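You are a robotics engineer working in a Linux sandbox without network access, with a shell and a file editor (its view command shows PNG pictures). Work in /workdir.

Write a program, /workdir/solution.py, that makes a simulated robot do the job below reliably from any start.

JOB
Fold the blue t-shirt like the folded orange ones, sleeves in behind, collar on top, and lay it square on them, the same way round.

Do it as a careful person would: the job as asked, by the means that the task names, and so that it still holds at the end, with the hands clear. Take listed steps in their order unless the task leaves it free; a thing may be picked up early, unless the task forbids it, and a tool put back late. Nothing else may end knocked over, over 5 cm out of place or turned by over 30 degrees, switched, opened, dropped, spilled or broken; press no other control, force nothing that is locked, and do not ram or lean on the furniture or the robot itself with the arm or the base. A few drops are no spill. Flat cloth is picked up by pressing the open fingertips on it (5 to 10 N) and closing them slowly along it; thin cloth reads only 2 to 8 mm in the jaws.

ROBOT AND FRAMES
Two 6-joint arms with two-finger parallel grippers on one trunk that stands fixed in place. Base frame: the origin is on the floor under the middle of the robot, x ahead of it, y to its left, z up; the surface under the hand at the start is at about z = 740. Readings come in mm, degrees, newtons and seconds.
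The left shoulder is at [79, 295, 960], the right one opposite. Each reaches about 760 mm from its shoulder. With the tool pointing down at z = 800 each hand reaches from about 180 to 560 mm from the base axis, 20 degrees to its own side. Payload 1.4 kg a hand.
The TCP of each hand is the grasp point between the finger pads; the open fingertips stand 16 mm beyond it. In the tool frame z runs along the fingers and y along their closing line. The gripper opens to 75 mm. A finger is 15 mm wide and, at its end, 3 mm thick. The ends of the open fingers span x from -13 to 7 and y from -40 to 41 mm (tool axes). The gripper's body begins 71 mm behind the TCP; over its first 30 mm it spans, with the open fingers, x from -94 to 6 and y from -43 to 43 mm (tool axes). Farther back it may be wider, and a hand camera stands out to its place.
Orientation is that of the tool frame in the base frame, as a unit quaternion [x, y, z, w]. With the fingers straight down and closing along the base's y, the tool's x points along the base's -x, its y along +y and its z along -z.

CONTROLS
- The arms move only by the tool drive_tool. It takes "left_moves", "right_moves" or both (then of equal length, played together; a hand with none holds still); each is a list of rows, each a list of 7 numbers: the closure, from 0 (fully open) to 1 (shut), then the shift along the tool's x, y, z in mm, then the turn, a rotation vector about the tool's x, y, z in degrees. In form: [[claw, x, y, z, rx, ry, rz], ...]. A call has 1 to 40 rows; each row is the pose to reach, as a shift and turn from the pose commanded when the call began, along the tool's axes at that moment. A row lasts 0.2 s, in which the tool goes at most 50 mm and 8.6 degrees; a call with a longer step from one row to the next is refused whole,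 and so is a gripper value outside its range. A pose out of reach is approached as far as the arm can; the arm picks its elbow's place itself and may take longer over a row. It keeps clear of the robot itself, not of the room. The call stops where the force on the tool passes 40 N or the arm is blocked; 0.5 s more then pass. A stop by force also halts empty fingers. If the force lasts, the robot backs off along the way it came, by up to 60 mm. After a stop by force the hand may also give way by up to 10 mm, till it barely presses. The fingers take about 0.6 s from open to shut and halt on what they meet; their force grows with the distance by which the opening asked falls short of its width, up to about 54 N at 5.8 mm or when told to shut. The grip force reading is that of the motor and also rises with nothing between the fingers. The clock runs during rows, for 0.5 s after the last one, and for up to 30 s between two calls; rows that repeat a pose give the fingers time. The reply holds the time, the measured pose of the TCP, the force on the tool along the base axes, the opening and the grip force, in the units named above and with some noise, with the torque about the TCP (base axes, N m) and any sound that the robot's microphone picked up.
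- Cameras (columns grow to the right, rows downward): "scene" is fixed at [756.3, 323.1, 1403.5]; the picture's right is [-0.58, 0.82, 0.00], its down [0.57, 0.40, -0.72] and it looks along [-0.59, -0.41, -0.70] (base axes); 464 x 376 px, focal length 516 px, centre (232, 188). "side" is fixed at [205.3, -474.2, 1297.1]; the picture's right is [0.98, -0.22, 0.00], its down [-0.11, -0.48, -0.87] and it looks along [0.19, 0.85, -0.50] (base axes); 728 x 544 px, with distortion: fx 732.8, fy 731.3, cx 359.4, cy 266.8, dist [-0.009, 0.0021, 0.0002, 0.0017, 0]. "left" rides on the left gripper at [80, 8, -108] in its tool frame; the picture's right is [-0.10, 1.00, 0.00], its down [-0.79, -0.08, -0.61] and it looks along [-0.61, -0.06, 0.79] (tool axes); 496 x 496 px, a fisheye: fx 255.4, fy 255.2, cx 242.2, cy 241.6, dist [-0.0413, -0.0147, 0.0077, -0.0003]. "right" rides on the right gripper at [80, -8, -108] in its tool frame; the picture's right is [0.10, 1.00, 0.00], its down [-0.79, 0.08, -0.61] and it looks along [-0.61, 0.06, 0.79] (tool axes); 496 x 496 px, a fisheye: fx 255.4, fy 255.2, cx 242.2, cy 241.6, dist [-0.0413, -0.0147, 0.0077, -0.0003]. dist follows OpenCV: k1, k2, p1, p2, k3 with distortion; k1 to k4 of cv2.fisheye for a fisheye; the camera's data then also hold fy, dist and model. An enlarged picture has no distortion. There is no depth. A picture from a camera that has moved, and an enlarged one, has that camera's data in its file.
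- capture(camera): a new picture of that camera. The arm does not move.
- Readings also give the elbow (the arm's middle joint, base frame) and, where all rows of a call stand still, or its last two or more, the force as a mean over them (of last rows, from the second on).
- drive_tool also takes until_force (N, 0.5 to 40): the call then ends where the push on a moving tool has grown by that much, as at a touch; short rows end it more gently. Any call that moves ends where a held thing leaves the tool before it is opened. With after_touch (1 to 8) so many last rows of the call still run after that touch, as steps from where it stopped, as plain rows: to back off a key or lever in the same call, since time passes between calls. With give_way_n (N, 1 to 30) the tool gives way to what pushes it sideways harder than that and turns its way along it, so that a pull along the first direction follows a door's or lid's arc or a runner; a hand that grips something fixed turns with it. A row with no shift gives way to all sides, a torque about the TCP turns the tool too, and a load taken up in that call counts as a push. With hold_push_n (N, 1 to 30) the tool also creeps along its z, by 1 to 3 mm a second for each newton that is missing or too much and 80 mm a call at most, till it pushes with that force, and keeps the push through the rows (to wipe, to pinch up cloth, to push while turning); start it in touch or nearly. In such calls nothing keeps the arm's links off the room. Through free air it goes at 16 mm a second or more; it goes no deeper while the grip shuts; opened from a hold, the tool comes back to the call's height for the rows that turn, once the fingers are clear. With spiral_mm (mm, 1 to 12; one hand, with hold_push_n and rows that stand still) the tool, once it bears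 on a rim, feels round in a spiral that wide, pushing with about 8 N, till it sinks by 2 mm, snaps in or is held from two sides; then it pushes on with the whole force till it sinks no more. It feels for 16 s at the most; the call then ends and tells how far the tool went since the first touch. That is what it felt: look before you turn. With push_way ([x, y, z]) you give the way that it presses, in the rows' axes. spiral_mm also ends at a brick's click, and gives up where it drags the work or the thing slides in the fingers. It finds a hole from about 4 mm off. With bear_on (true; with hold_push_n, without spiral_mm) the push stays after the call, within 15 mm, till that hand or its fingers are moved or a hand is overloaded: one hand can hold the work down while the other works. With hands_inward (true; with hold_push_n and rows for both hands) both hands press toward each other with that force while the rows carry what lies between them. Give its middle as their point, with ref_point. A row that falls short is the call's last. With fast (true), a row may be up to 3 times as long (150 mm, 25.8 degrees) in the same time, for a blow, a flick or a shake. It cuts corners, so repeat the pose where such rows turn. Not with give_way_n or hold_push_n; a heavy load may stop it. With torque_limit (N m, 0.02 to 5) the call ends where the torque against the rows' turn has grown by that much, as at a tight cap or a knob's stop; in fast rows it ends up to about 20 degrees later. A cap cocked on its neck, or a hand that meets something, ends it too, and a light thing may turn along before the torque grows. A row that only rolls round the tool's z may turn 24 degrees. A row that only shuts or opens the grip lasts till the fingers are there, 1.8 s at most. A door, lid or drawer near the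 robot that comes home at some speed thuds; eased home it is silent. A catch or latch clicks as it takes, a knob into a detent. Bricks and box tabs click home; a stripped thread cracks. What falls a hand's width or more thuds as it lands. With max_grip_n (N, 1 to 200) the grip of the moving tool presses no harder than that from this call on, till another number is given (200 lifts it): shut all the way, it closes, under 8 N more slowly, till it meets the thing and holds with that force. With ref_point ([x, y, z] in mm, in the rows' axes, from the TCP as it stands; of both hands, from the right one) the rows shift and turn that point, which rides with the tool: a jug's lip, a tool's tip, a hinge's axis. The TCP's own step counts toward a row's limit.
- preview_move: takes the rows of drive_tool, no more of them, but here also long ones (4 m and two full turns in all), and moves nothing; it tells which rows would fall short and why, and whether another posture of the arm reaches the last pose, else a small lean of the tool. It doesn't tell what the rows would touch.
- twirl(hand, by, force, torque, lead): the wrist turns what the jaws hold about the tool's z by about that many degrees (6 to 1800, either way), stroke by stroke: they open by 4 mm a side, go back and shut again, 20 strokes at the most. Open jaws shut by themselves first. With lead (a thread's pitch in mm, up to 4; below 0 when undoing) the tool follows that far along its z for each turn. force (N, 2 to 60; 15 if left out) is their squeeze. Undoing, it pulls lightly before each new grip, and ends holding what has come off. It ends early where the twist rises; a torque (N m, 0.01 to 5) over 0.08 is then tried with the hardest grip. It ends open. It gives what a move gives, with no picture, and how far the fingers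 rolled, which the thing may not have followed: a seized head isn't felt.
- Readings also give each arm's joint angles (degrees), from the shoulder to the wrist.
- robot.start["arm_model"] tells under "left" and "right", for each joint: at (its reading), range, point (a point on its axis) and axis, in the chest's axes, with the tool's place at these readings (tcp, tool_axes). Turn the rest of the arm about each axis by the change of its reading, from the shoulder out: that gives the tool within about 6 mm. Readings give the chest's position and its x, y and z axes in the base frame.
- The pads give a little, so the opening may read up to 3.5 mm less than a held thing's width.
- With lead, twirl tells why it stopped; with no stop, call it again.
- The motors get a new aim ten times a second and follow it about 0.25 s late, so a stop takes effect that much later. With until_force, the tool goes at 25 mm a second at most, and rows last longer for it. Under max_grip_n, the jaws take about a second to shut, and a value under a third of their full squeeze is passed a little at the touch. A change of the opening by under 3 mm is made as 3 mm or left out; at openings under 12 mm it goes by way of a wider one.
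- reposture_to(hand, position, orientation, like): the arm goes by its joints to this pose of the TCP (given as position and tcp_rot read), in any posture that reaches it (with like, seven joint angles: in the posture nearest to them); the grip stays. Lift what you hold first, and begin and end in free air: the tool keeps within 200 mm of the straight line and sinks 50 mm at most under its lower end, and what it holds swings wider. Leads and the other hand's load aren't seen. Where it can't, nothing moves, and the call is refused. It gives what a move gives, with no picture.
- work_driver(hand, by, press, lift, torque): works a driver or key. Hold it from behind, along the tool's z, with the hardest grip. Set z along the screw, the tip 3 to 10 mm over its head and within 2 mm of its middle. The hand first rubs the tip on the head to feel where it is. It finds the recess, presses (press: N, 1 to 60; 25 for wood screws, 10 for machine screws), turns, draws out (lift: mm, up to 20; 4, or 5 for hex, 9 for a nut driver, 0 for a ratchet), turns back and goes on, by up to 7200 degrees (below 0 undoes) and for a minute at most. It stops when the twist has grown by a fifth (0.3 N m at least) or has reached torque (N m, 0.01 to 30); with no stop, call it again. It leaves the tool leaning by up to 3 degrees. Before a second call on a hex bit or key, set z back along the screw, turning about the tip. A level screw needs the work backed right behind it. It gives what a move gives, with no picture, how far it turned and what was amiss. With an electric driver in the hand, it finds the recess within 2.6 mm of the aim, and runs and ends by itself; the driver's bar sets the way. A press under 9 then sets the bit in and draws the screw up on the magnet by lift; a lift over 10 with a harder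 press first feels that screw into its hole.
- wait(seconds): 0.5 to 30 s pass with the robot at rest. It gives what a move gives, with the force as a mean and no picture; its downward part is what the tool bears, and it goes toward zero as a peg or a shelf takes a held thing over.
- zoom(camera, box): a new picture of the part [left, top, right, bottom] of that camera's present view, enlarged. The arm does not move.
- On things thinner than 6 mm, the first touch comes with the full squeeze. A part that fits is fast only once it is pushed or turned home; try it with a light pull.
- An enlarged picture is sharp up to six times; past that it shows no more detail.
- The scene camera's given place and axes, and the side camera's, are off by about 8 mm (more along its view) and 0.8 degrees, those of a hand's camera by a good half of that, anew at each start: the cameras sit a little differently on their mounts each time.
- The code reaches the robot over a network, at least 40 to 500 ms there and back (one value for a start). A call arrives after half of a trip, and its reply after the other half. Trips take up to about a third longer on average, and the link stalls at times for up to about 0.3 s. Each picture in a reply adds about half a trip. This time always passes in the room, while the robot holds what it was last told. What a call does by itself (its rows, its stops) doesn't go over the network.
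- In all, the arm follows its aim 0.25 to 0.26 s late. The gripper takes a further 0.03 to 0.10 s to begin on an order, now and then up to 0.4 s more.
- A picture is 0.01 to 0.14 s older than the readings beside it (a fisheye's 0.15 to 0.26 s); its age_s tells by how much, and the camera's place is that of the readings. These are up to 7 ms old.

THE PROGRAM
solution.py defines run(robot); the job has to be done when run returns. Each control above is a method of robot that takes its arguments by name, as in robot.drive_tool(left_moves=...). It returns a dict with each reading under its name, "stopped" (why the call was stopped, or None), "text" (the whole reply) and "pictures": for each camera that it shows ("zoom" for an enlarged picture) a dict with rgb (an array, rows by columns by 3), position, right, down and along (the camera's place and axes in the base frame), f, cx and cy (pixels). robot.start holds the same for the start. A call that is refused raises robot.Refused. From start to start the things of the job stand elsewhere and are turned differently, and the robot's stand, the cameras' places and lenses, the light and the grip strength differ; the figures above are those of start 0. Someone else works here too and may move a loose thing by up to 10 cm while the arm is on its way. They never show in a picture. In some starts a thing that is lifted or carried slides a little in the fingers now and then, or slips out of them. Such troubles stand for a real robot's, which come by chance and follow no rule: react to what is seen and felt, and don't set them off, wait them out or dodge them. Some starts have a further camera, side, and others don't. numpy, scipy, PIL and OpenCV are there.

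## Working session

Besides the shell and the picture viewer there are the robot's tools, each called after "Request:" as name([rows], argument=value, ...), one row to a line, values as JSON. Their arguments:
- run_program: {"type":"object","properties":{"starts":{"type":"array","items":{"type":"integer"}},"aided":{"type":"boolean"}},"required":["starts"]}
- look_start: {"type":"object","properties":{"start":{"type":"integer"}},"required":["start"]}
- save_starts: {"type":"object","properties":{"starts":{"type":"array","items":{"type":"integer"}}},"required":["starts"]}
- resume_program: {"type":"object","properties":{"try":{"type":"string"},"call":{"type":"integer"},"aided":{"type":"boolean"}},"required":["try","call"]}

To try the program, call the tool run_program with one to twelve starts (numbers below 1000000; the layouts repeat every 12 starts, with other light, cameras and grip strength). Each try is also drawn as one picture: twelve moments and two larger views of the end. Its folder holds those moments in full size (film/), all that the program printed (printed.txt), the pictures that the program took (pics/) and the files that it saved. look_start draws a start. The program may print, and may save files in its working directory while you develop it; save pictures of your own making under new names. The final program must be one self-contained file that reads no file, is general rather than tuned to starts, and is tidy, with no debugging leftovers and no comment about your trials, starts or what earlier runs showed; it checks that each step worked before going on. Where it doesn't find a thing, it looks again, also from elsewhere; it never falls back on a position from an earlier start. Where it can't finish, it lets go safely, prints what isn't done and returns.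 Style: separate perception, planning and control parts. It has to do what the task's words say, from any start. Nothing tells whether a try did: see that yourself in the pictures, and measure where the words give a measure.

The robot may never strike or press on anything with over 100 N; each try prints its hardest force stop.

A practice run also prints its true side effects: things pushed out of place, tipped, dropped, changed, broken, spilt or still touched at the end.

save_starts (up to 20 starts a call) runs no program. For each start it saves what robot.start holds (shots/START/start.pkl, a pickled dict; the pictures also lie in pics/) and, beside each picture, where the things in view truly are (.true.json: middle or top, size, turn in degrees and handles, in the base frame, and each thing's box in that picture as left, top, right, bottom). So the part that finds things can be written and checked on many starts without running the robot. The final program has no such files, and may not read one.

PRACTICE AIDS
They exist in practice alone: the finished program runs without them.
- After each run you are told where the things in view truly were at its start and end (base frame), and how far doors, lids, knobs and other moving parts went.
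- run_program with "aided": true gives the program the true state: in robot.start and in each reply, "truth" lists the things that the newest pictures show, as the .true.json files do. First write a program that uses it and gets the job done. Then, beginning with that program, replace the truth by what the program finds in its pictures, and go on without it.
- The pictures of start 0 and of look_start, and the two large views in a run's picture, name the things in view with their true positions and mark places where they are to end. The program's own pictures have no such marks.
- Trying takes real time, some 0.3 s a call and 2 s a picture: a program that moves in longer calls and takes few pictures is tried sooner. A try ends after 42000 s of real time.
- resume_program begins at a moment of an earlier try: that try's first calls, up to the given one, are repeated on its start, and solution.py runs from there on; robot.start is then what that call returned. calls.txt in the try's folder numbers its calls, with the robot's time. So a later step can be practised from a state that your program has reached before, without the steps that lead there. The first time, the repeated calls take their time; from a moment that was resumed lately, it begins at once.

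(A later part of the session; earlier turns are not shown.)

```bash
cd /workdir; cat src/d_plan.py
```

```text
# ======================================================================================
# Planning: where the arms can be, and routes for both of them
# ======================================================================================

SHELF_LOW, SHELF_HIGH = np.array([-200.0, -437.0, 600.0]), np.array([163.0, 437.0, 862.0])
MAST, MAST_RADIUS, UPPER_ARM_RADIUS = np.array([-40.0, 0.0]), 27.0, 48.0
# Balls that wrap an arm: the link that carries each, its place from that link's end, and its radius.
BALLS = np.array([[1, 0, 0, 0, 51], [1, 0, 0, -100, 48], [2, -200, 0, -8, 34], [2, -155, -10, -3, 32], [2, -101, -5, 4, 27],
                  [2, -51, -11, -1, 27], [2, 12, -10, -3, 42], [3, 2, 3, -7, 38], [3, 64, 5, -1, 42],
                  [4, -10, 42, -76, 20], [4, -10, -51, -68, 16], [4, -88, 35, -84, 12], [4, -88, -52, -78, 12],
                  [4, -40, 0, -121, 30], [4, 33, 0, -123, 12], [4, 83, 8, -130, 18],
                  [4, -2, 35, -15, 12], [4, -7, -34, -18, 14]], float)
ABOVE_FINGERS = slice(0, -2)
BERTH = BALLS[:, 4] + np.r_[27, 6, 8, 15, 8, 4, 3, np.zeros(8), 6, 0, 0]  # some need more room from the other arm
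PINCH_FORCE, FIRM_FORCE, DRAG_FORCE = 7.0, 9.5, 13.0


class Unreachable(Failure):
    """The arms cannot go where a plan wants them."""


def arm_balls(hand, q):
    points, axes = arm_chain(hand, q)
    links, places = BALLS[:, 0].astype(int), BALLS[:, 1:4] * [1, SIDE[hand], 1]
    return points[..., links, :] + (axes[..., links, :, :] @ places[..., None])[..., 0]


def body_gap(hand, balls):
    """How far an arm keeps from the shelf that carries it, from the mast and from its own upper arm."""
    shelf = norm(np.maximum(np.maximum(SHELF_LOW - balls, balls - SHELF_HIGH), 0))
    gaps = np.minimum(shelf, norm(balls[..., :2] - MAST) - MAST_RADIUS)
    out, way = balls - shoulder(hand), balls[..., :1, :] - shoulder(hand)
    share = np.clip((out * way).sum(-1) / (way * way).sum(-1), -0.4, 1)
    own = np.where(BALLS[:, 0] > 2, norm(out - share[..., None] * way) - UPPER_ARM_RADIUS, np.inf)
    return (np.minimum(gaps, own) - BALLS[:, 4]).min(-1)


def arms_gap(left, right):
    squares = ((left ** 2).sum(-1)[..., :, None] + (right ** 2).sum(-1)[..., None, :]
               - 2 * left @ np.swapaxes(right, -1, -2))
    return (np.sqrt(np.maximum(squares, 0)) - BERTH[:, None] - BERTH).min((-1, -2))


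def lean_share(height):
    """How much of a slope may go into leaning: none for a pinch, little near the table."""
    return np.clip(height / 120, 0.3, 1.0) if height else 0.0


def sloping(hand, points, yaws, slopes, share):
    """Poses whose fingers slope away from the shoulder."""
    off = np.radians(outward(hand, points) - yaws)
    tilts = slopes * (np.cos(off) if share else 1.0)
    return np.stack(np.broadcast_arrays(*np.moveaxis(points, -1, 0), yaws, tilts, share * slopes * np.sin(off)), -1)


@dataclass
class Stance:
    """Poses of a hand at one place, with what each costs and the balls round the arm as it touches and as it presses."""
    poses: np.ndarray
    costs: np.ndarray
    balls: np.ndarray


class Space:
    """Tells how much room the arms have: in their joints, from the robot, the table and the pile."""

    def __init__(self, calibration, pile=None):
        self.calibration, self.pile = calibration, pile
        self.caution = 0.0  # added to the room between the arms, after the robot has found it too little

    def room(self, hand, poses, push=0.0):
        """Margins of one arm, scaled so that 0 is just enough and 5 is ample, and the balls round it."""
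        joints = joints_for(hand, poses)
        readings = joints - self.calibration.errors[hand][:6]
        if push:
            joints = readings = readings + yielding(hand, joints, [0, 0, -push])
        balls = arm_balls(hand, (joints + readings) / 2)
        below = balls[..., 2] - TABLE_Z + 8 * push
        if self.pile:
            below = np.minimum(below, np.maximum(below - PILE_HEIGHT, self.pile.outside(balls)))
        gaps = [(body_gap(hand, arm_balls(hand, readings)) - 4) / 2,
                ((below - BALLS[:, 4])[..., ABOVE_FINGERS].min(-1) - 4) / 2]
        return np.concatenate([joint_margins(readings) - 2, np.stack(gaps, -1)], -1), balls

    def margins(self, poses):
        """All margins for poses of both hands, which stand side by side in the last axis but one."""
        (left, left_balls), (right, right_balls) = (self.room(hand, poses[..., i, :]) for i, hand in enumerate(HANDS))
        return np.concatenate([left, right, (arms_gap(left_balls, right_balls)[..., None] - 6) / 4], -1)

    def ground(self, place):
        return PILE_HEIGHT if self.pile and self.pile.outside(place) < 5 else 0.0

    def settle(self, hand, place, height, yaw):
        """The pose at this place and yaw that slopes just enough to leave the arm room."""
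        slopes = np.arange(0.0, 86.0, 5.0)
        poses = sloping(hand, at_height(place, height), natural_yaw(hand, place, yaw), slopes, lean_share(height))
        return poses[np.argmax(np.minimum(self.room(hand, poses)[0].min(-1), 9) - slopes / 30)]

    def settle_both(self, places, height, yaws, wished_tilts):
        """Likewise for two hands so near that they could meet. A change of tilt wrings the cloth, and worse if the
        fingers turn away from the other hand; a lean only bends it."""
        tilts, leans = (a.ravel() for a in np.meshgrid(np.arange(-50.0, 81, 5), lean_share(height) * np.arange(-70.0, 71, 7)))
        stances = []
        for hand, place, other, yaw, wish in zip(HANDS, places, places[::-1], yaws, wished_tilts):
            poses = np.stack(np.broadcast_arrays(*at_height(place, height), yaw, tilts, leans), -1)
            margins, balls = self.room(hand, poses)
            inward = (tilts - wish) * np.sign(heading(yaw) @ (other - place))
            costs = (np.maximum(inward / 30, -inward / 15) ** 2 + (leans / 70) ** 2
                     + (np.maximum(7 - margins.min(-1), 0) / 3) ** 2 + np.maximum(2 - margins.min(-1), 0) ** 2)
            best = np.argsort(costs)[:130]
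            stances.append(Stance(poses[best], costs[best], balls[best]))
        left, right = stances
        costs = left.costs[:, None] + right.costs + (np.maximum(36 - arms_gap(left.balls[:, None], right.balls), 0) / 14) ** 2
        i, j = np.unravel_index(costs.argmin(), costs.shape)
        return {"left": left.poses[i], "right": right.poses[j]}

    def stance(self, hand, place, closing, play, wish=None, slide=(0.0, 0.0), tilt=0.0):
        """The ways to pinch at `place`, closing within `play` of `closing`; those near the yaw `wish` and `tilt` cost less."""
        turns = np.arange(-play, play + 1, 10.0 if play > 15 else 5.0)
        senses, turns, tilts = (a.ravel() for a in np.meshgrid([-90, 90], turns, np.arange(-15 if tilt else 0, 46, 5.0)))
        ground = self.ground(place)
        poses = sloping(hand, at_height(place, ground), natural_yaw(hand, place, closing + senses + turns), 0, 0)
        poses[:, TILT] = tilts
        (free, balls), (pressed, pressed_balls) = self.room(hand, poses), self.room(hand, poses, PINCH_FORCE)
        fingertips = place + np.multiply.outer([0.5, -0.5], OPENING * heading(poses[:, YAW] + 90))
        least = np.minimum(np.minimum(free, pressed).min(-1), -self.calibration.table.outside(fingertips).max(0) / 2)
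        if any(slide):
            least = np.minimum(least, self.room(hand, poses - np.r_[slide, 0, 0, 0, 0])[0].min(-1))
        if self.pile and not ground:
            least = np.minimum(least, (self.pile.outside(balls[:, -2:]).min(-1) - 14) / 2)
        costs = abs(tilts - tilt) / 45 + (turns / (play + 10)) ** 2 + np.maximum(6 - least, 0) / 4
        if wish is not None:
            costs += np.clip(abs(wrap(poses[:, YAW] - wish)) - play, 0, 70) / 40
        good = np.nonzero(least > 1.5)[0]
        good = good[np.argsort(costs[good])[:140]]
        return Stance(poses[good], costs[good], np.stack([balls[good], pressed_balls[good]], 1))

    def together(self, places, closings, play, wishes=(None, None), slide=(0.0, 0.0), tilts=(0.0, 0.0)):
        """The cost and the poses of the best way for both hands to pinch at once; no poses if there is none."""
        left, right = (self.stance(*asked, play, wish, slide, tilt)
                       for *asked, wish, tilt in zip(HANDS, places, closings, wishes, tilts))
        gaps = arms_gap(left.balls[:, None], right.balls).min(-1)
        costs = np.where(gaps > 13 + self.caution, left.costs[:, None] + right.costs + np.maximum(25 - gaps, 0) / 12, np.inf)
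        if not np.isfinite(costs).any():
            return np.inf, None
        i, j = np.unravel_index(costs.argmin(), costs.shape)
        return costs[i, j], {"left": left.poses[i], "right": right.poses[j]}


class Reach:
    """A table of the room that an arm has, by place and direction, in the best of some poses."""

    GRID, STEP = Grid((-210, -1020), (840, 1050), 30.0), 15.0

    def __init__(self, space, hand, poses_for, push=0.0):
        ways = np.arange(0.0, 360.0 + self.STEP, self.STEP)
        near = abs(norm(self.GRID.points - shoulder(hand)[:2]) - 480) < 350
        self.table = np.full((*self.GRID.shape, len(ways)), -30.0)
        for poses in poses_for(self.GRID.points[near][:, None], ways):
            self.table[near] = np.maximum(self.table[near], space.room(hand, poses, push)[0].min(-1))

    def cost(self, places, *ways):
        """Nothing where the arm has ample room in one of these directions, and much where it has none."""
        cells = np.moveaxis(self.GRID.to_cells(np.atleast_2d(places)), -1, 0)[::-1]
        margin = np.max([ndimage.map_coordinates(self.table, np.broadcast_arrays(*cells, way % 360 / self.STEP),
                                                 order=1, mode="nearest") for way in ways], 0)
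        return np.maximum(6 - margin, 0) / 5 + 1.5 * np.clip(2.5 - margin, 0, 12)


@functools.lru_cache(None)
def holding_reach(calibration, hand, height):
    """The reach, by yaw, of a hand that holds cloth at this height or pinches it on the table."""
    def poses_for(places, yaws):
        for slope in (0.0, 15.0, 30.0, 45.0, 60.0) if height < 100 else (40.0, 60.0, 80.0):
            yield sloping(hand, at_height(places, height), yaws, slope, lean_share(height))

    return Reach(Space(calibration), hand, poses_for, 0.0 if height else PINCH_FORCE)


ROW_SECONDS = 0.2
TURN_SPEED, LADEN_TURN_SPEED = 100.0, 60.0  # degrees per second; the soft wrists trail in quick turns
CLOSE_GAP = 170.0  # hands nearer to each other than this would wring cloth out of the jaws in quick turns


def lifted(pose, by):
    return pose + [0, 0, by, 0, 0, 0]


def placed(pose, place, height):
    return np.r_[at_height(place, height), pose[3:]]


@dataclass
class Row:
    """Both hands' poses, openings and downward pushes at the end of one row of the drive."""
    poses: np.ndarray
    widths: np.ndarray
    pushes: np.ndarray


class Route:
    """A path of both hands, put together leg by leg; `rows` bends it to where the arms can be."""

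    def __init__(self, space, start):
        self.space = space
        self.wish, self.slack, self.legs = [start.poses], [np.zeros((2, 6))], []
        self.widths, self.pushes = start.widths.copy(), np.zeros((2, 3))

    def end(self, hand):
        return self.wish[-1][HANDS.index(hand)]

    @property
    def gap(self):
        return norm(self.end("left")[:3] - self.end("right")[:3])

    def jaws(self, hands, width, push=0.0, pull=(0.0, 0.0)):
        """The opening, the downward push and the level pull for the legs that follow."""
        for hand in hands:
            self.widths[HANDS.index(hand)], self.pushes[HANDS.index(hand)] = width, (*pull, -push)

    def move(self, goals, speed=300.0, exact=False):
        """Straight to `goals`, in one row at least; the turn of the tools may give unless `exact`."""
        start = self.wish[-1]
        goal = np.array([goals.get(hand, self.end(hand)) for hand in HANDS])
        count = int(max(norm(goal[:, :3] - start[:, :3]).max() / 40, abs(goal - start)[:, 3:].max() / 12)) + 1
        for poses in np.linspace(start, goal, count + 1)[1:]:
            self.wish.append(poses)
            self.slack.append(np.array([self._slack(pose, width, push.any() or (exact and hand in goals))
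                                        for hand, pose, width, push in zip(HANDS, poses, self.widths, self.pushes)]))
        self.legs.append((len(self.wish) - 1 - count, len(self.wish), speed, self.widths.copy(), self.pushes.copy()))

    def swing(self, goals, speed):
        """To `goals` in arcs round the shoulders."""
        halfway = {hand: (self.end(hand) + goal) / 2 for hand, goal in goals.items()}
        for hand, goal in goals.items():
            outs = np.array([self.end(hand)[:2], goal[:2]]) - shoulder(hand)[:2]
            halfway[hand][:2] = shoulder(hand)[:2] + norm(outs).mean() * unit(unit(outs).sum(0))
        self.move(halfway, speed)
        self.move(goals, speed)

    def shift(self, hands, by, speed=300.0, exact=False):
        self.move({hand: self.end(hand) + np.r_[by, 0, 0, 0] for hand in hands}, speed, exact)

    def pause(self, rows):
        for _ in range(rows):
            self.legs.append((len(self.wish) - 1, len(self.wish), 1.0, self.widths.copy(), self.pushes.copy()))

    @staticmethod
    def _slack(pose, width, exact):
        """How far a pose may stray: a hand that holds cloth keeps its place, a low one its level."""
        if exact:
            return np.zeros(6)
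        aloft = np.clip((pose[2] - TABLE_Z - 20) / 120, 0, 1)
        shift = 30.0 * max(aloft - 0.6, 0) / 0.4 if width > 0 else 0.0
        return np.array([shift, shift, shift / 2, 6 + 9 * aloft, 8 + 14 * aloft, 0.5 + 20 * aloft])

    def _bend(self):
        """The poses nearest to the wished ones that leave the arms room, changing smoothly."""
        wish, slack = np.array(self.wish), np.array(self.slack)
        count = len(wish)
        steps = sparse.kron(sparse.diags([1.0, -1.0], [0, 1], (count - 1, count)), sparse.eye(12))
        steps = steps @ sparse.diags((slack / [8, 8, 8, 5, 5, 5]).ravel())
        keep = sparse.eye(12 * count) + steps.T @ steps
        probes = np.r_[np.zeros((1, 12)), 0.01 * np.eye(12)].reshape(13, 1, 2, 6)
        x, best = np.zeros_like(wish), (-np.inf, wish)
        for attempt in range(24):
            margins = self.space.margins(wish + slack * (x + probes))
            least = margins[0][slack.any((1, 2))].min(initial=9.0)
            best = max(best, (least, wish + slack * x), key=lambda found: found[0])
            if least > 3.5 or (attempt > 9 and best[0] > 1.5):
                break
            wants = 1.5 * np.logaddexp(0, 5 - margins)
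            slopes = np.moveaxis(wants[1:] - wants[0], 0, -1) / 0.01
            blocks = np.swapaxes(slopes, 1, 2) @ slopes
            curvature = keep + sparse.bsr_matrix((blocks, np.arange(count), np.arange(count + 1)))
            step = spsolve(curvature.tocsc(), keep @ x.ravel() + (slopes * wants[0][..., None]).sum(1).ravel())
            x -= np.clip(step.reshape(x.shape), -0.8, 0.8) * (1.0 if attempt < 6 else 0.5)
        return best

    def possible(self):
        return self._bend()[0] > 0.5

    def rows(self):
        least, poses = self._bend()
        if least < -1.5:
            raise Unreachable("the arms have no room for this move")
        rows = []
        for first, end, speed, widths, pushes in self.legs:
            leg = poses[first:end]
            steps = np.diff(leg, axis=0)
            turn_speed = TURN_SPEED if widths.any() or norm(leg[0, 0, :3] - leg[0, 1, :3]) > CLOSE_GAP else LADEN_TURN_SPEED
            seconds = np.maximum(norm(steps[..., :3]) / speed, norm(steps[..., 3:]) / turn_speed).max(-1, initial=1e-6)
            clock = np.r_[0.0, np.cumsum(seconds)]
            for moment in np.linspace(0, clock[-1], int(clock[-1] / ROW_SECONDS) + 2)[1:]:
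                pose = [np.interp(moment, clock, track) for track in leg.reshape(-1, 12).T]
                rows.append(Row(np.reshape(pose, (2, 6)), widths, pushes))
        return rows
```

```bash
cd /workdir; cat src/e_legs.py
```

```text
# ======================================================================================
# Planning: the legs of looking, pinching, carrying and letting go
# ======================================================================================

QUICK, BRISK, GENTLE, CREEP = 470.0, 235.0, 120.0, 47.0  # mm per second
WIDE, NARROW = 75.0, 55.0  # openings for pinching a corner and a fold
GRIP = NARROW / 2  # cloth that a pinch takes up on either side
STROKE = 35.0  # how far a hand that has let go strokes the held edge flat
CLEARANCE = 40.0  # between hanging cloth and the table
RUN_UP = 32.0  # how far from the pile a pushing hand comes down
DRAG_FRICTION = 0.4  # of the pile on the table
SHOVE_LAG, DRAG_LAG = 12.0, 20.0  # how far the pile trails the hand's aim
TAUT = 10.0  # by so much the soft arms are told to spread beyond the cloth between them
FOLDED_LENGTH = 246.0
HALF_HANG = FOLDED_LENGTH - WIDE / 2
SWEEP = [(25, -15, 80, 85, 90, 0), (5, -10, 85, 80, 70, 35), (10, 30, 60, 72, 90, -35), (-10, 15, 95, 55, 110, 0),
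         (-60, -14, 85, 85, 90, -15), (35, 5, 85, 78, 100, 20)]  # joint angles from which to see the whole table


def survey_pose(hand, target):
    """High up and tipped so that the hand's camera has a clear view of the table toward `target`."""
    turn = min(-SIDE[hand] * outward(hand, target), 34.0)
    return pose_at(hand, np.array([turn, -16.0, 85.0, 85.0, 90.0, 0.0]))


def parked(hand):
    """Out of the other arm's way."""
    return survey_pose(hand, shoulder(hand)[:2] + heading(15 * SIDE[hand]))


def overlook_pose(space, hand, target):
    """The pose from which the hand's camera sees all round `target` clear of the fingers, and most steeply."""
    way = outward(hand, target)
    radii, heights, tilts = (a.ravel() for a in np.meshgrid(np.arange(150, 620, 25), np.arange(180, 470, 40),
                                                            np.arange(0, 61, 10)))
    poses = sloping(hand, at_height(shoulder(hand)[:2] + radii[:, None] * heading(way), heights), way, tilts, 0)
    (seat, lens), axes = space.calibration.mounts[hand], axes_of(poses)
    lenses = (poses[:, :3] + axes @ seat)[:, None]
    rays = at_height(Rectangle(target, way, 350, 350).corners(), PILE_HEIGHT) - lenses
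    seen = rays @ axes @ lens
    down = np.degrees(np.arctan2(seen[..., 1], seen[..., 2]))
    at_shelf = lenses + rays * (SHELF_HIGH[2] - lenses[..., 2:]) / rays[..., 2:]
    behind_shelf = np.minimum(SHELF_HIGH - at_shelf, at_shelf - SHELF_LOW)[..., :2].min(-1)
    costs = (np.maximum(abs(down + 28) - 20, 0).max(1) + 10 * unit(rays.mean(1))[:, 2]
             + np.maximum(behind_shelf, 0).max(1) / 4 + np.maximum(6 - space.room(hand, poses)[0].min(-1), 0) ** 2)
    return poses[costs.argmin()]


@dataclass
class Span:
    """The line between the hands, or many such: its middle, the way it faces, its length and the hands' yaws on it."""
    middle: np.ndarray
    angle: float
    gap: float
    yaws: tuple = (0.0, 0.0)
    limit: float = 105.0  # how far a hand's yaw follows the line, from the way its arm points
    floor: float = 0.0  # the height of what lies under it
    tilts: tuple = (0.0, 0.0)  # of the hands, as they pinched
    toes: tuple = None  # of hands that face each other: by so much more they slope aloft, to keep the cloth from flaring
    low_limit: float = 180.0  # a closer limit near the table, where the shelf may be in the way

    @classmethod
    def between(cls, left, right):
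        return cls((left + right) / 2, bearing(left - right) - 90, norm(left - right))

    @classmethod
    def held_by(cls, poses):
        span = cls.between(*(poses[hand][:2] for hand in HANDS))
        return replace(span, yaws=tuple(poses[hand][YAW] - span.angle for hand in HANDS),
                       tilts=tuple(poses[hand][TILT] for hand in HANDS))

    @property
    def skews(self):
        """By how much each hand's fingers are turned from the line, their inner side ahead."""
        return wrap(np.add(self.yaws, 90), 180) * [1, -1]

    def place(self, hand, ahead=0.0):
        out = heading(self.angle)
        return self.middle + np.asarray(ahead)[..., None] * out + SIDE[hand] * self.gap / 2 * left_of(out)

    def moved(self, ahead=0.0, wider=0.0):
        return replace(self, middle=self.middle + ahead * heading(self.angle), gap=self.gap + wider)

    def pick(self, index):
        return replace(self, middle=self.middle[index], angle=self.angle[index])

    def poses(self, space, height):
        places, limit = [self.place(hand) for hand in HANDS], self.limit if height > 100 else min(self.limit, self.low_limit)
        yaws = [natural_yaw(hand, place, self.angle + yaw, limit) for hand, place, yaw in zip(HANDS, places, self.yaws)]
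        if self.toes is not None:
            toes = np.clip((height - 50) / 110, 0, 1) * np.sin(np.radians(self.yaws)) * self.toes * [-1, 1]
            return space.settle_both(places, self.floor + height, yaws, self.tilts + toes)
        return {hand: space.settle(hand, place, self.floor + height, yaw) for hand, place, yaw in zip(HANDS, places, yaws)}


def withdrawn(hand, pose, rise):
    """Higher by `rise`, and nearer to the shoulder if the arm is stretched."""
    out = pose[:2] - shoulder(hand)[:2]
    return pose + np.r_[-unit(out) * np.clip(norm(out) - 480, 0, rise), rise, 0, 0, 0]


def add_touch(route, poses, width, hover=100.0):
    """Down onto the cloth with open jaws, and press."""
    route.jaws(poses, width)
    route.move({hand: lifted(pose, hover) for hand, pose in poses.items()}, QUICK)
    route.move({hand: lifted(pose, 30) for hand, pose in poses.items()}, BRISK)
    route.move(poses, CREEP, exact=True)
    for share in (0.5, 1.0):
        route.jaws(poses, width, share * PINCH_FORCE)
        route.pause(1)


def add_pinch(route, poses, width, slide=(0.0, 0.0)):
    """Press and shut, sliding by `slide` to end at the poses. A hand that the other arm reaches over comes in low."""
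    slide = np.r_[slide, 0, 0, 0, 0]
    starts = {hand: pose - slide for hand, pose in poses.items()}
    if len(poses) > 1 and arms_gap(*(route.space.room(hand, starts[hand])[1] for hand in HANDS)) < 45:
        near, far = sorted(HANDS, key=lambda hand: poses[hand][0])
        aside = starts[near] + [-10, 120 * SIDE[near], 0, 0, 0, 0]
        route.jaws(HANDS, width)
        route.move({near: lifted(aside, 130), far: lifted(starts[far], 150)}, QUICK)
        route.move({near: lifted(aside, 60), far: lifted(starts[far], 90)}, BRISK)
        add_touch(route, starts, width, 45.0)
    else:
        add_touch(route, starts, width)
    for step in range(5):
        route.jaws(poses, width * (1 - step / 4), PINCH_FORCE + 0.5 * (step % 2))
        route.move({hand: pose + slide * min(step + 1, 4) / 4 for hand, pose in starts.items()}, exact=True)
    route.pause(1)
    route.jaws(poses, 0.0)


def add_second_bite(route, hands):
    """These jaws smooth out what they have pinched, press harder and shut again."""
    for share in (0.3, 0.6, 1.0, 1.0, 0.75, 0.5, 0.25, 0.0, 0.0):
        route.jaws(HANDS, 0.0, FIRM_FORCE)
        route.jaws(hands, share * WIDE, FIRM_FORCE)
        route.pause(1)


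def add_lift(route, height, wider=-4.0, toes=None):
    """Straight up with what both hands have pinched."""
    held = replace(Span.held_by({hand: route.end(hand) for hand in HANDS}), limit=180.0, toes=toes).moved(wider=wider)
    route.move({hand: placed(route.end(hand), held.place(hand), route.end(hand)[2] - TABLE_Z + 60) for hand in HANDS}, BRISK)
    route.move(held.poses(route.space, height), BRISK)


def add_carry(route, span, height, speed):
    """Bring what both hands have lifted to `span`, turning it on the way."""
    start, low = Span.held_by({hand: route.end(hand) for hand in HANDS}), route.end("left")[2] - TABLE_Z
    end = Span.held_by(span.poses(route.space, height))
    turn = wrap(end.angle - start.angle)
    rolls = np.add(end.yaws, end.angle) - np.add(start.yaws, start.angle) - turn
    for share in (0.25, 0.5, 0.75, 1.0):
        now = Span(start.middle + share * (span.middle - start.middle), start.angle + share * turn, span.gap,
                   start.yaws + share * rolls, 180.0, tilts=start.tilts + share * np.subtract(end.tilts, start.tilts),
                   toes=None if span.toes is None else (0.0, 0.0))
        route.move(now.poses(route.space, low + (span.floor + height - low) * min(1.5 * share, 1)), speed)


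def add_hanging(route, lay, height):
    """Lift the pinched shirt till it hangs free over the middle of its lay; returns the span there."""
    add_lift(route, 80)
    span = replace(lay.span.moved(0.45 * lay.travel), gap=route.gap)
    add_carry(route, span, height, QUICK)
    return span


def add_shakes(route, span, height, count=2):
    here = span.poses(route.space, height)
    for ahead in (55, -55) * count:
        route.move({hand: placed(here[hand], span.place(hand, ahead), height) for hand in HANDS}, 600.0)


def add_lay(route, span, travel, hang, rest, clearance=CLEARANCE, stroke=STROKE):
    """Let the hanging cloth's end touch down `travel` ahead of `span`, draw it out from there and let go."""
    way = np.sign(travel)
    route.move(span.moved(travel).poses(route.space, hang + clearance), 1.5 * BRISK)
    route.pause(2)
    for ahead, height, speed in ((travel, hang, 200), (travel - 80 * way, hang - 50, 200), (55 * way, 50, 215), (0, rest, GENTLE)):
        route.move(span.moved(ahead).poses(route.space, height), speed)
    add_release(route, HANDS, -way * heading(span.angle), stroke)


def add_spreading(route, lay, hold):
    """Bring the hanging shirt to where its lay begins, and lay it out."""
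    add_carry(route, lay.span.moved(lay.travel), hold.hang + CLEARANCE, 1.5 * BRISK)
    add_lay(route, lay.span, lay.travel, hold.hang, 8 if hold.lengthwise else 13, stroke=hold.stroke)


def add_tuck(route, span, way):
    """Raise the pinched fold toward the body, which lies `way` of it, till the wing hangs; then lay it on the wing."""
    for ahead, height, speed in ((23, 75, BRISK), (73, 140, BRISK), (154, 176, BRISK), (154, 176, 0), (154, 136, BRISK),
                                 (48, 48, 190), (-2, 10, GENTLE)):
        if speed:
            route.move(span.moved(way * ahead, 12).poses(route.space, height), speed)
        else:
            route.pause(2)
    add_release(route, HANDS, -way * heading(span.angle))


def add_halving(route, lay):
    """Lift the strip by its middle and lay it down doubled."""
    add_lift(route, HALF_HANG - 10, TAUT, lay.span.toes)
    add_carry(route, lay.span.moved(lay.travel), HALF_HANG + 30, BRISK)
    add_lay(route, lay.span, lay.travel, HALF_HANG, 15, 30)


def add_stacking(route, held, lay, hang):
    """Peel the folded shirt off the table by its fold, and lay it on the pile, its collar first."""
    for ahead, height in ((15, 55), (70, 130), (130, hang - 15)):
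        route.move(held.moved(ahead, TAUT).poses(route.space, height), BRISK)
    add_carry(route, lay.span.moved(lay.travel - 20), hang + 25, BRISK)
    add_lay(route, lay.span, lay.travel, hang, 15, 15)


def backed(pose):
    """The pose of a shoving hand before it meets the pile."""
    return pose + np.concatenate([RUN_UP * heading(pose[..., YAW]), 0 * pose[..., 2:]], -1)


def add_probe(route, hand, pose, width):
    """One hand comes down at the pose and presses there, while the other keeps out of the way."""
    route.jaws([hand], width)
    route.swing({hand: route.space.settle(hand, pose[:2], 130, pose[YAW]), OTHER[hand]: parked(OTHER[hand])}, QUICK)
    add_touch(route, {hand: pose}, width, 45.0)


def add_shove(route, hand, poses):
    """The fingers skim the table, push the pile's lowest shirt through the poses and draw back."""
    route.move({hand: backed(poses[0])}, CREEP, exact=True)
    for pose in poses:
        route.move({hand: pose}, 70.0, exact=True)
    route.pause(2)
    last = backed(poses[-1]) + [0, 0, 0, 0, 6, 0]
    route.move({hand: lifted(last, 10)}, GENTLE)
    route.move({hand: route.space.settle(hand, last[:2], 130, last[YAW])}, BRISK)


def add_drag(route, hand, poses):
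    """The open fingers press on the pile's top, so that its shirts stick together, and take it along through the poses.
    They cease to pull before they cease to press."""
    way = unit(poses[-1][:2] - poses[0][:2])
    add_probe(route, hand, poses[0], OPENING)
    for push, share in ((FIRM_FORCE, 0.0), (DRAG_FORCE, 0.0), (DRAG_FORCE, 0.0), (DRAG_FORCE, 0.5), (DRAG_FORCE, 1.0)):
        route.jaws([hand], OPENING, push, share * DRAG_FRICTION * push * way)
        route.pause(1)
    for pose in poses:
        route.move({hand: pose}, 70.0, exact=True)
    route.pause(2)
    route.jaws([hand], OPENING, DRAG_FORCE)
    route.shift([hand], np.r_[-0.8 * DRAG_LAG * way, 0], CREEP)
    for share in (1.0, 0.75, 0.5, 0.25, 0.0):
        route.jaws([hand], OPENING, share * DRAG_FORCE)
        route.pause(1)
    route.move({hand: withdrawn(hand, route.end(hand), 10)}, BRISK)
    route.shift([hand], [0, 0, 30], BRISK)
    route.move({hand: withdrawn(hand, route.end(hand), 70)}, BRISK)


def add_tow(route, hand, stops):
    """Draw the pinched edge through `stops`, each a place, a height and the way in which the edge then leads."""
    yaw = route.end(hand)[YAW] - stops[0][2]
    for place, height, way in stops[1:]:
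        route.move({hand: route.space.settle(hand, place, height, natural_yaw(hand, place, yaw + way, 105))}, 140.0)
    add_release(route, [hand], heading(stops[-1][2]))


def add_release(route, hands, away, stroke=STROKE, width=40.0):
    """Open so that the inner finger stays put, and stroke the held edge down with it."""
    for opening, slide in ((0.0, width / 4), (width / 2, width / 4), (width, 0.0)):
        route.jaws(hands, opening)
        route.shift(hands, np.r_[slide * away, 0])
    route.shift(hands, np.r_[stroke * away, 0], 2 * CREEP)
    route.shift(hands, [0, 0, 30], BRISK)
    route.move({hand: withdrawn(hand, route.end(hand), 60) for hand in hands}, 1.5 * BRISK)


def add_retreat(route, apart):
    """The empty hands rise clear of the table, each drawing so far to its own side."""
    starts = {hand: route.end(hand) for hand in HANDS}
    for height, aside in ((45, 0.0), (130, apart)):
        route.move({hand: placed(pose, pose[:2] + [0, aside * SIDE[hand]], max(height, pose[2] - TABLE_Z))
                    for hand, pose in starts.items()}, BRISK)


def add_plain_lay(route, lay):
    """Both hands lay down what hangs from them, turned as suits their arms."""
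    span = replace(lay.span, gap=route.gap, limit=0.0)
    add_carry(route, span.moved(0.6 * lay.travel), 470, BRISK)
    add_lay(route, span, lay.travel - 30, 420, 13)


def add_lowering(route, hand, span):
    """One hand, alone with the hanging shirt, draws it down along the span so that each hand can reach one end."""
    route.jaws([OTHER[hand]], OPENING)
    route.move({OTHER[hand]: parked(OTHER[hand])}, QUICK)
    far, near = span.place(OTHER[hand], 70), span.place(hand, 70)
    for place, height, speed in ((route.end(hand)[:2], 400, BRISK), (far, 470, BRISK), (far, 400, BRISK),
                                 (near + 40 * unit(far - near), 60, BRISK), (near, 25, GENTLE)):
        out = place - shoulder(hand)[:2]
        place = shoulder(hand)[:2] + unit(out) * np.clip(norm(out), 280, 590)
        route.move({hand: route.space.settle(hand, place, height, natural_yaw(hand, place, route.end(hand)[YAW], 30))}, speed)
    route.jaws([hand], OPENING)
    route.pause(2)
    route.move({hand: withdrawn(hand, route.end(hand), 100)}, BRISK)
```

```bash
cd /workdir/dev; cat rows.py; cat short.py; grep -n "fold\|flaws" ../runs/043_start160/log.txt | cut -c1-230 | head -60; ls ../runs/043_start160 | head -30; ls ../runs/043_start160 | wc -l
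```

```text
"""rows.py run call : true poses commanded in that drive call"""
import sys;sys.path.insert(0,'/workdir/dev')
from fake import *
import glob
def calls(run):
    f=open(f'/workdir/runs/{run}/calls.pkl','rb');out=[]
    while True:
        try: out.append(pickle.load(f))
        except EOFError: return out
if __name__=='__main__':
    run=sys.argv[1];C=pickle.load(open(sorted(glob.glob(f'/workdir/runs/{run}/state*'))[0],'rb'))['calibration'];cs=[c for c in calls(run) if c[1]=='drive_tool']
    for (n0,_,_,r0),(n,_,kw,r) in zip(cs,cs[1:]):
        if str(n) not in sys.argv[2:]: continue
        print('call',n,kw.get('fast'),r['stopped'])
        for i in range(len(kw['left_moves'])):
            P=[]
            for h in HANDS:
                R0=Rotation.from_quat(r0[h+'_tcp_rot']).as_matrix();row=kw[h+'_moves'][i];P.append(C.true_pose(h,frame_joints(h,r0[h+'_position']+R0@row[1:4],R0@rot_vector(row[4:]))))
            print(i+1,np.round(P[0]),np.round(P[1]),'gap',round(norm(P[0][:3]-P[1][:3])),round(bearing(P[0][:2]-P[1][:2])))
        P=[C.true_pose(h,np.delete(r[h+'_joint angles'],2)) for h in HANDS];print('end',np.round(P[0]),np.round(P[1]),round(norm(P[0][:3]-P[1][:3])))
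"one line per step: short.py run starts..."
import sys,re
for st in sys.argv[2:]:
    print('==',st);line=''
    for l in open(f'/workdir/runs/{sys.argv[1]}_start{st}/log.txt'):
        if not l.startswith('>> '): continue
        l=l[3:].strip();w=l.split()
        if w[0]=='STEP':
            if line: print(line)
            line=f'{w[3]} {w[1]}'
        elif w[0]=='LOOK' and 'blue' in w[1]: line+=f' #{w[1][:2]}'
        elif w[0]=='lie' and ' fit' not in line: line+=f' fit{w[2]}{"U" if w[-1]=="True" else "d"}'
        elif w[0]=='HOLD': line+=f' {w[1][:4]} {w[2]} r{w[4]} g{w[6]} '+re.search(r'\] \S+ (-?\d+)',l).group(1)
        elif w[0]=='pinch': line+=' P'+'/'.join(re.findall(r'\], ([\d.]+)\)',l))
        elif w[0]=='taut': line+=f' ->{w[-1]}'
        elif w[0].endswith('_flaw'): line+=f' {w[0][:-5]} {w[1]} '+re.search(r'w (\[.*?\])',l).group(1).replace(', ',' ')+' '+l[l.index('out'):]
        elif w[0]=='PRINT': line+=' !'+' '.join(w[1:])[:70]
        elif w[0] in('tow','shove','DONE','TIMEOUT','FAILED','NO'): line+=' '+' '.join(w[:1 if w[0] in('tow','shove') else 6])
    print(line)
23:>> truth [('blue t-s', [457, -359, 766], None, None), ('folded o', [137, -579, 771], -158.0, 0), ('folded o', [142, -573, 750], -161.0, 0)]
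227:>> HOLD hem 3.3 rank 0 up -0.0 ['l'] gap 295 slack True lay [640, -240] 25.0 -455 6.1 None | first [('hem', 3.3), ('outline', 5.2), ('outline', 5.6), ('outline', 5.7), ('fold', 6.9)]
259:>> HOLD outline 5.2 rank 2 up -0.6 ['l'] gap 281 slack True lay [340, -340] 15.0 310 11.2 None | first [('hem', 4.0), ('outline', 4.2), ('outline', 5.2), ('fold', 5.7), ('seam', 5.8)]
307:>> HOLD seam 2.3 rank 1 up -1.0 ['l'] gap 387 slack True lay [540, -280] 25.0 -338 5.0 None | first [('fold', 1.0), ('seam', 2.3), ('seam', 2.5), ('seam', 2.7), ('hem', 3.1)]
323:>> HOLD fold 0.2 rank 0 up -1.0 ['l'] gap 402 slack True lay [360, -200] 0.0 364 4.8 left | first [('fold', 0.2), ('hem', 3.1), ('seam', 3.1), ('seam', 3.2), ('seam', 3.2)]
339:>> PRINT flaws [0.2 1.1 0.3 0.  0.6] -72.0 -3.0
342:>> HOLD seam 2.1 rank 1 up -1.0 ['l'] gap 398 slack True lay [540, -280] 25.0 -338 5.5 None | first [('fold', 0.1), ('seam', 2.1), ('seam', 2.2), ('seam', 2.5), ('seam', 2.6)]
358:>> HOLD fold 0.2 rank 0 up -1.0 ['l'] gap 408 slack True lay [360, -200] 0.0 364 4.9 left | first [('fold', 0.2), ('seam', 2.9), ('seam', 3.0), ('seam', 3.2), ('seam', 3.3)]
374:>> PRINT flaws [0.3 0.7 0.2 0.  0.3] -59.0 0.0
377:>> HOLD seam 2.7 rank 1 up -1.0 ['l'] gap 412 slack True lay [540, -280] 25.0 -338 6.2 None | first [('fold', 0.9), ('seam', 2.7), ('seam', 2.8), ('seam', 2.9), ('seam', 3.1)]
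393:>> HOLD fold 1.0 rank 0 up -1.0 ['l'] gap 404 slack True lay [360, -200] 0.0 369 4.9 left | first [('fold', 1.0), ('seam', 3.0), ('seam', 3.1), ('seam', 3.1), ('hem', 3.1)]
409:>> PRINT flaws [0.2 0.8 0.2 0.  0.5] -12.0 7.0
425:>> HOLD outline 6.6 rank 7 up -0.0 ['l'] gap 429 slack True lay [300, -260] 5.0 350 14.3 None | first [('fold', 2.0), ('seam', 3.6), ('seam', 3.7), ('seam', 4.1), ('seam', 4.2)]
474:>> HOLD seam 2.0 rank 0 up -1.0 ['l'] gap 385 slack True lay [340, -360] 15.0 338 3.9 None | first [('seam', 2.0), ('seam', 2.1), ('seam', 2.1), ('fold', 4.0), ('seam', 4.0)]
490:>> HOLD outline 4.8 rank 2 up -0.6 ['l'] gap 278 slack True lay [340, -340] 15.0 310 11.2 None | first [('hem', 4.1), ('fold', 4.3), ('outline', 4.8), ('seam', 5.3), ('outline', 5.3)]
539:>> HOLD fold 3.3 rank 0 up -1.0 ['l'] gap 389 slack True lay [360, -200] 0.0 366 4.6 left | first [('fold', 3.3), ('seam', 3.7), ('seam', 3.8), ('seam', 3.9), ('seam', 4.1)]
556:>> PRINT flaws [0.3 0.5 0.2 0.1 0.5] 59.0 2.0
559:>> HOLD fold 0.2 rank 0 up -1.0 ['l'] gap 420 slack True lay [520, -300] 35.0 -358 10.0 left | first [('fold', 0.2), ('seam', 2.5), ('seam', 2.5), ('seam', 2.7), ('hem', 2.9)]
575:>> PRINT flaws [0.8 1.  0.1 0.  0.3] -5.0 -13.0
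664:>> END [{'name': 'blue t-shirt', 'centre': [501.0, -284.0, 754.0], 'corners': [[404.0, -442.0, 747.0], [719.0, -244.0, 758.0], [460.0, -60.0, 743.0], [289.0, -182.0, 760.0]], 'top_z': 805.0, 'own_corners': [[453.0, -68.0, 742.
calls.pkl
calls.txt
done.txt
film
film.png
log.txt
look_01_start_orange.pkl
look_02_spread_blue.pkl
look_03_spread_blue.pkl
look_04_spread_blue.pkl
look_05_spread_blue.pkl
look_06_spread_blue.pkl
look_07_spread_blue.pkl
look_08_spread_blue.pkl
look_09_spread_blue.pkl
look_10_spread_blue.pkl
look_11_spread_blue.pkl
look_12_spread_blue.pkl
look_13_spread_blue.pkl
look_14_spread_blue.pkl
look_15_spread_blue.pkl
look_16_spread_blue.pkl
look_17_spread_blue.pkl
look_18_spread_blue.pkl
look_19_spread_blue.pkl
look_20_spread_blue.pkl
look_21_tuck_blue.pkl
look_22_spread_blue.pkl
look_23_tuck_blue.pkl
look_24_spread_blue.pkl
134
```

```bash
cd /workdir/dev; cat trial.py
```

```text
"""dev wrapper: runs the job with logs, drawings and saved states"""
from dbg import *
import sol,glob
from sol import *
from kit import mine
def mosaic(pictures,centre,z,half=380,cell=1.5):
    g=Grid(centre-half,centre+half,cell);best=np.full(g.shape,-1e9);im=np.zeros((*g.shape,3),np.float32)
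    for p in pictures:
        px=g.pixels(p,z);ok=sample(~grow(shrink(p.robot(),2),4),px)>.9
        w=np.where(ok,-norm(g.points-p.position[:2])*(1 if p.fisheye is not None else .3),-1e8);u=w>best;im[u]=sample(p.rgb,px)[u];best[u]=w[u]
    im=np.clip(im*1.25,0,255).astype(np.uint8)[...,::-1].transpose(1,0,2)[::-1,::-1].copy()
    return im,lambda P:np.round(g.shape[0]-1-g.to_cells(np.asarray(P)[...,:2])[...,::-1]).astype(np.int32)
def slim(p): return dict(hand=p.hand,joints=p.joints,rgb=cv2.imencode(".jpg",np.clip(p.rgb,0,255).astype(np.uint8),[cv2.IMWRITE_JPEG_QUALITY,96,cv2.IMWRITE_JPEG_SAMPLING_FACTOR,cv2.IMWRITE_JPEG_SAMPLING_FACTOR_444])[1],cx=p.centre[0],cy=p.centre[1],f=p.focal[0],fy=p.focal[1],dist=p.fisheye,model='fisheye' if p.fisheye is not None else '',position=p.position,axes=p.axes)
def fat(d):
    if d['rgb'].ndim<3: d={**d,'rgb':cv2.imdecode(d['rgb'],1)}
    p=Picture(d['hand'],d,d['joints']);p.position,p.axes=d['position'],d['axes'];return p
def f0(x): return np.round(x).astype(int).tolist()
def rect(r): return f'c{f0(r.centre)} a{r.angle:.1f} L{r.length:.0f} W{r.width:.0f}'
class View:
    "the newest top view, drawn on as plans are made"
    im=None
    @classmethod
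    def save(c):
        if c.im is not None: cv2.imwrite(c.name,c.im)
    @classmethod
    def poly(c,P,col=(0,0,255),closed=True):
        if c.im is not None: cv2.polylines(c.im,[c.T(P)],closed,col,1);c.save()
    @classmethod
    def mark(c,p,t='',col=(0,255,0)):
        if c.im is not None: q=tuple(c.T(p).tolist());cv2.circle(c.im,q,3,col,-1);cv2.putText(c.im,t,(q[0]+5,q[1]-3),0,.45,col,1);c.save()
    @classmethod
    def text(c,t):
        if c.im is not None: c.line+=16;cv2.putText(c.im,t,(4,c.line),0,.5,(0,0,0),3);cv2.putText(c.im,t,(4,c.line),0,.5,(255,255,255),1);c.save()
_Survey=sol.Survey
class Survey(_Survey):
    def __init__(s,pictures,*a): super().__init__(pictures,*a);s.pictures=pictures
sol.Survey=Survey
def wrapfn(owner,name,after):
    old=getattr(owner,name)
    def new(*a,**k): t=time.time();r=old(*a,**k);after(r,*a,**k);return r
    setattr(owner,name,new)
def said(*a): log('>>',*a)
def _lie(r,s,survey,laid):
    said('lie score',round(s.spread.score),'origin',f0(s.spread.origin),'angle',round(s.spread.angle),'wings',round(s.wing(1),2),round(s.wing(-1),2),'face',survey.face_up);View.poly(s.spread.on_table(SHIRT));View.text(f'fit {s.spread.score:.0f}')
wrapfn(sol.Lie,'__init__',_lie)
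def _spreading(r,s,lie,holds,start):
    if not r: return said('NO HOLD')
    holds=sorted(holds,key=lambda h:h.cost);h,poses,lay=r;col=h.collar;said('HOLD',h.kind,round(h.cost,1),'rank',[x.cost for x in holds].index(h.cost),'up',round(float(h.upright),1),[s.collar_hand[0]],'gap',round(norm(h.spots[0]-h.spots[1])),'slack',True,'lay',f0(lay.span.middle),lay.span.angle,round(lay.travel),round(lay.cost,1),col,'| first',[(x.kind,round(float(x.cost),1)) for x in holds[:5]]);View.text(f'{h.kind} {h.cost:.1f} {col or ""} {lay.travel:.0f}')
wrapfn(sol.Planner,'spreading',_spreading)
wrapfn(sol.Planner,'packet_lay',lambda r,*a:said('packet lay',f0(r.span.middle),r.span.angle,round(r.travel),round(r.cost,1),f0(r.span.yaws)))

wrapfn(_Survey,'box',lambda r,s,up:(said('box',rect(r),'ragged',round(r.outside(s.outline).max()),round(r.outside(s.outline).min())),View.poly(r.corners(),(0,255,255)),View.text(rect(r))))
wrapfn(_Survey,'frame',lambda r,s,up:said('frame',rect(r)))
wrapfn(sol.Planner,'pile_lay',lambda r,*a:said('pile lay',f0(r[0].span.middle),round(float(r[0].span.angle)),round(r[0].span.gap),round(r[1])))
def prof(S,B): return [round(np.ptp(S.shape.stretch(B.point(a*B.length,0),left_of(B.along)))) for a in(-.42,-.2,0,.2,.38)]
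def _flaw(name):
    def f(r,S,B,*a): said(name,round(float(r),2),'w',prof(S,B),'bounds',f0(S.bounds(B)),'out',round(B.outside(S.outline).max()),'fill',round(S.area/np.ptp(S.bounds(B),axis=0).prod(),2),'print',f0(B.local(S.print_centre)),'crease',round(S.crease_area(B.point(B.length/2,0))));View.text(f'{name} {r:.2f}')
    wrapfn(sol,name,f)
for n in('strip_flaw','packet_flaw','stack_flaw'): _flaw(n)
class Trial(Job):
    def __init__(s,robot):
        super().__init__(robot);s.robot=robot;s.k=0;s.step='start'
    def survey(s,poses,colour,heights):
        S=super().survey(poses,colour,heights);s.k+=1;b=blue(s.robot.truth);tag=f'{s.k:02d}_{s.step}_{colour.__name__}'
        pickle.dump(dict(pictures=[slim(p) for p in S.pictures],table=s.calibration.table,heights=heights,truth=s.robot.truth,pile=s.space.pile,laid=s.laid,yaw=bearing(mine(s.calibration,[1,0,0])),call=s.robot.n),open(f'look_{tag}.pkl','wb'))
        small=heights!=FLAT and s.step!='halve'
        View.im,View.T=mosaic(S.pictures,S.centre if S.found else np.array([450,0.]),TABLE_Z+heights[-1],*((200,.8) if small else (375,1.5)));View.name=f'top_{tag}.png';View.line=0;View.text(f's{start_no()} {tag}')
        if S.found: View.poly(S.outline,(255,255,255))
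        if colour is Picture.blue:
            if s.space.pile: View.poly(s.space.pile.corners(),(0,128,255))
            if b and 'own_corners' in b:
                for p,n in zip(b['own_corners']+[b['neck']],['H0','H1','S0','S1','N']): View.mark(mine(s.calibration,p),n,(0,255,255))
        said('LOOK',tag,'area',int(S.area),'print',int(S.print_area),'cut',S.cut_off,'centre',f0(S.centre) if S.found else None,{k:v for k,v in (b or {}).items() if k in('lies_open','top_z')+(() if heights==FLAT else('corners',))})
        if heights not in(FLAT,FOLDED): said('truth',[(t['name'][:8],f0(mine(s.calibration,t['centre'])),t.get('yaw'),t.get('tilt')) for t in s.robot.seen if 'shirt' in t['name']])
        return S
    def pinch(s,poses,*a):
        for h,p in poses.items(): View.mark(p,h[0].upper())
        try: super().pinch(poses,*a)
        finally: said('pinch',*[(h[0],f0(p[[0,1,3,4]]),'err',f0((s.arms.pose(h)-p)[:3]),s.arms.opening(h)) for h,p in poses.items()])
    def pull_taut(s,span,height): r=super().pull_taut(span,height);said('taut',round(span.gap),'->',round(r));return r
    def tow(s,t):
        said('tow',t.hand,[(f0(p),round(h),round(float(w))) for p,h,w in t.stops]);View.poly(np.array([p for p,_,_ in t.stops]),(0,255,0),False);super().tow(t)
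    def shove(s,t):
        said('shove',t.pusher,'from',rect(s.space.pile),'to',rect(t.end),'goal',rect(t.goal),f0(t.poses[0]),f0(t.poses[-1]));View.poly(t.poses,(0,255,0),False);super().shove(t)
    def look_at_pile(s,*a): super().look_at_pile(*a);said('pile',rect(s.space.pile),'slip',f0(s.slip))
    def set_down(s): said('SET DOWN',traceback.format_exc(limit=-2));super().set_down()
    def store(s,name):
        d={k:v for k,v in s.__dict__.items() if k not in('arms','robot','planner','space','store')};d.update(aims=s.arms.aims,row=s.arms.row,pile=s.space.pile,next=name)
        pickle.dump(d,open(f'state_{s.robot.n:03d}_{name}.pkl','wb'))
def stepper(name):
    def step(s,*a):
        if not a or name=='spread': s.store(name)
        s.step=name;said('STEP',name,'call',s.robot.n,'t',s.arms.reply['time_s']);return getattr(Job,name)(s,*a)
    step.__name__=name;setattr(Trial,name,step)
for n in ('fetch','spread','tuck','halve','stack','inspect','restore'): stepper(n)
class Timeout(BaseException): pass
def trial(robot,state=None,limit=7200,cls=None):
    robot=Spy(robot)
    if state: robot.start={**robot.start,'pictures':pickle.load(open('/workdir/shots/0/start.pkl','rb'))['pictures']}
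    job=(cls or Trial)(robot);sol.print=lambda *a:said('PRINT',*a);t0=time.time();store=job.store
    def timed(name):
        store(name)
        if time.time()-t0>limit*(1 if len(glob.glob(os.getcwd().split('_start')[0]+'_start*/done.txt'))<10 else .7) and name in('spread','fetch'): raise Timeout
    job.store=timed
    try:
        if state:
            d=pickle.load(open(f'/workdir/runs/{state}.pkl','rb'));job.calibration=job.arms.calibration=job.space.calibration=d.pop('calibration')
            job.arms.aims,job.arms.row,job.space.pile,first=(d.pop(k) for k in('aims','row','pile','next'));job.__dict__.update(d);job.laid=job.laid if hasattr(job.laid,'ends') else None;job.pile_home=job.pile_home or job.space.pile;job.planner=Planner(job.space,job.pile_home);robot.n=int(state.split('state_')[1][:3])
            job.go_on(getattr(job,first))
        else: job.do()
        said('DONE',job.undone,job.pile_astray)
    except Timeout: said('TIMEOUT')
    except Exception: said('FAILED',traceback.format_exc())
    open('done.txt','w');said('END',robot.truth);print(open('log.txt').read().count('STEP'),'steps',[l for l in open('log.txt') if l.startswith('>> ') and l[3:7] in('DONE','TIME','FAIL')])
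_rows=sol.Route.rows
def rows(s):
    try: return _rows(s)
    except Unreachable:
        least,P=s._bend();m=s.space.margins(P);m[~np.array(s.slack).any((1,2))]=9;k,j=np.unravel_index(m.argmin(),m.shape)
        t=f"NO ROOM point {k}/{len(P)} {[h+n for h in 'LR' for n in ('1','2','3','4','5','6','body','below')][j] if j<16 else 'arms'} {least:.1f} {f0(P[k])} from {f0(P[0])} to {f0(P[-1])}"
        (said if 'runs' in os.getcwd() else print)(t);raise
sol.Route.rows=rows
_add_lay=sol.add_lay
def add_lay(route,span,travel,hang,rest,*a,**k):
    if span.toes is not None: said('lay start',[f0(p) for p in span.moved(travel).poses(route.space,hang).values()],'held',f0(span.tilts),'toes',f0(span.toes),'skews',f0(span.skews),'end',[f0(p) for p in span.poses(route.space,rest).values()])
    _add_lay(route,span,travel,hang,rest,*a,**k)
sol.add_lay=add_lay
```

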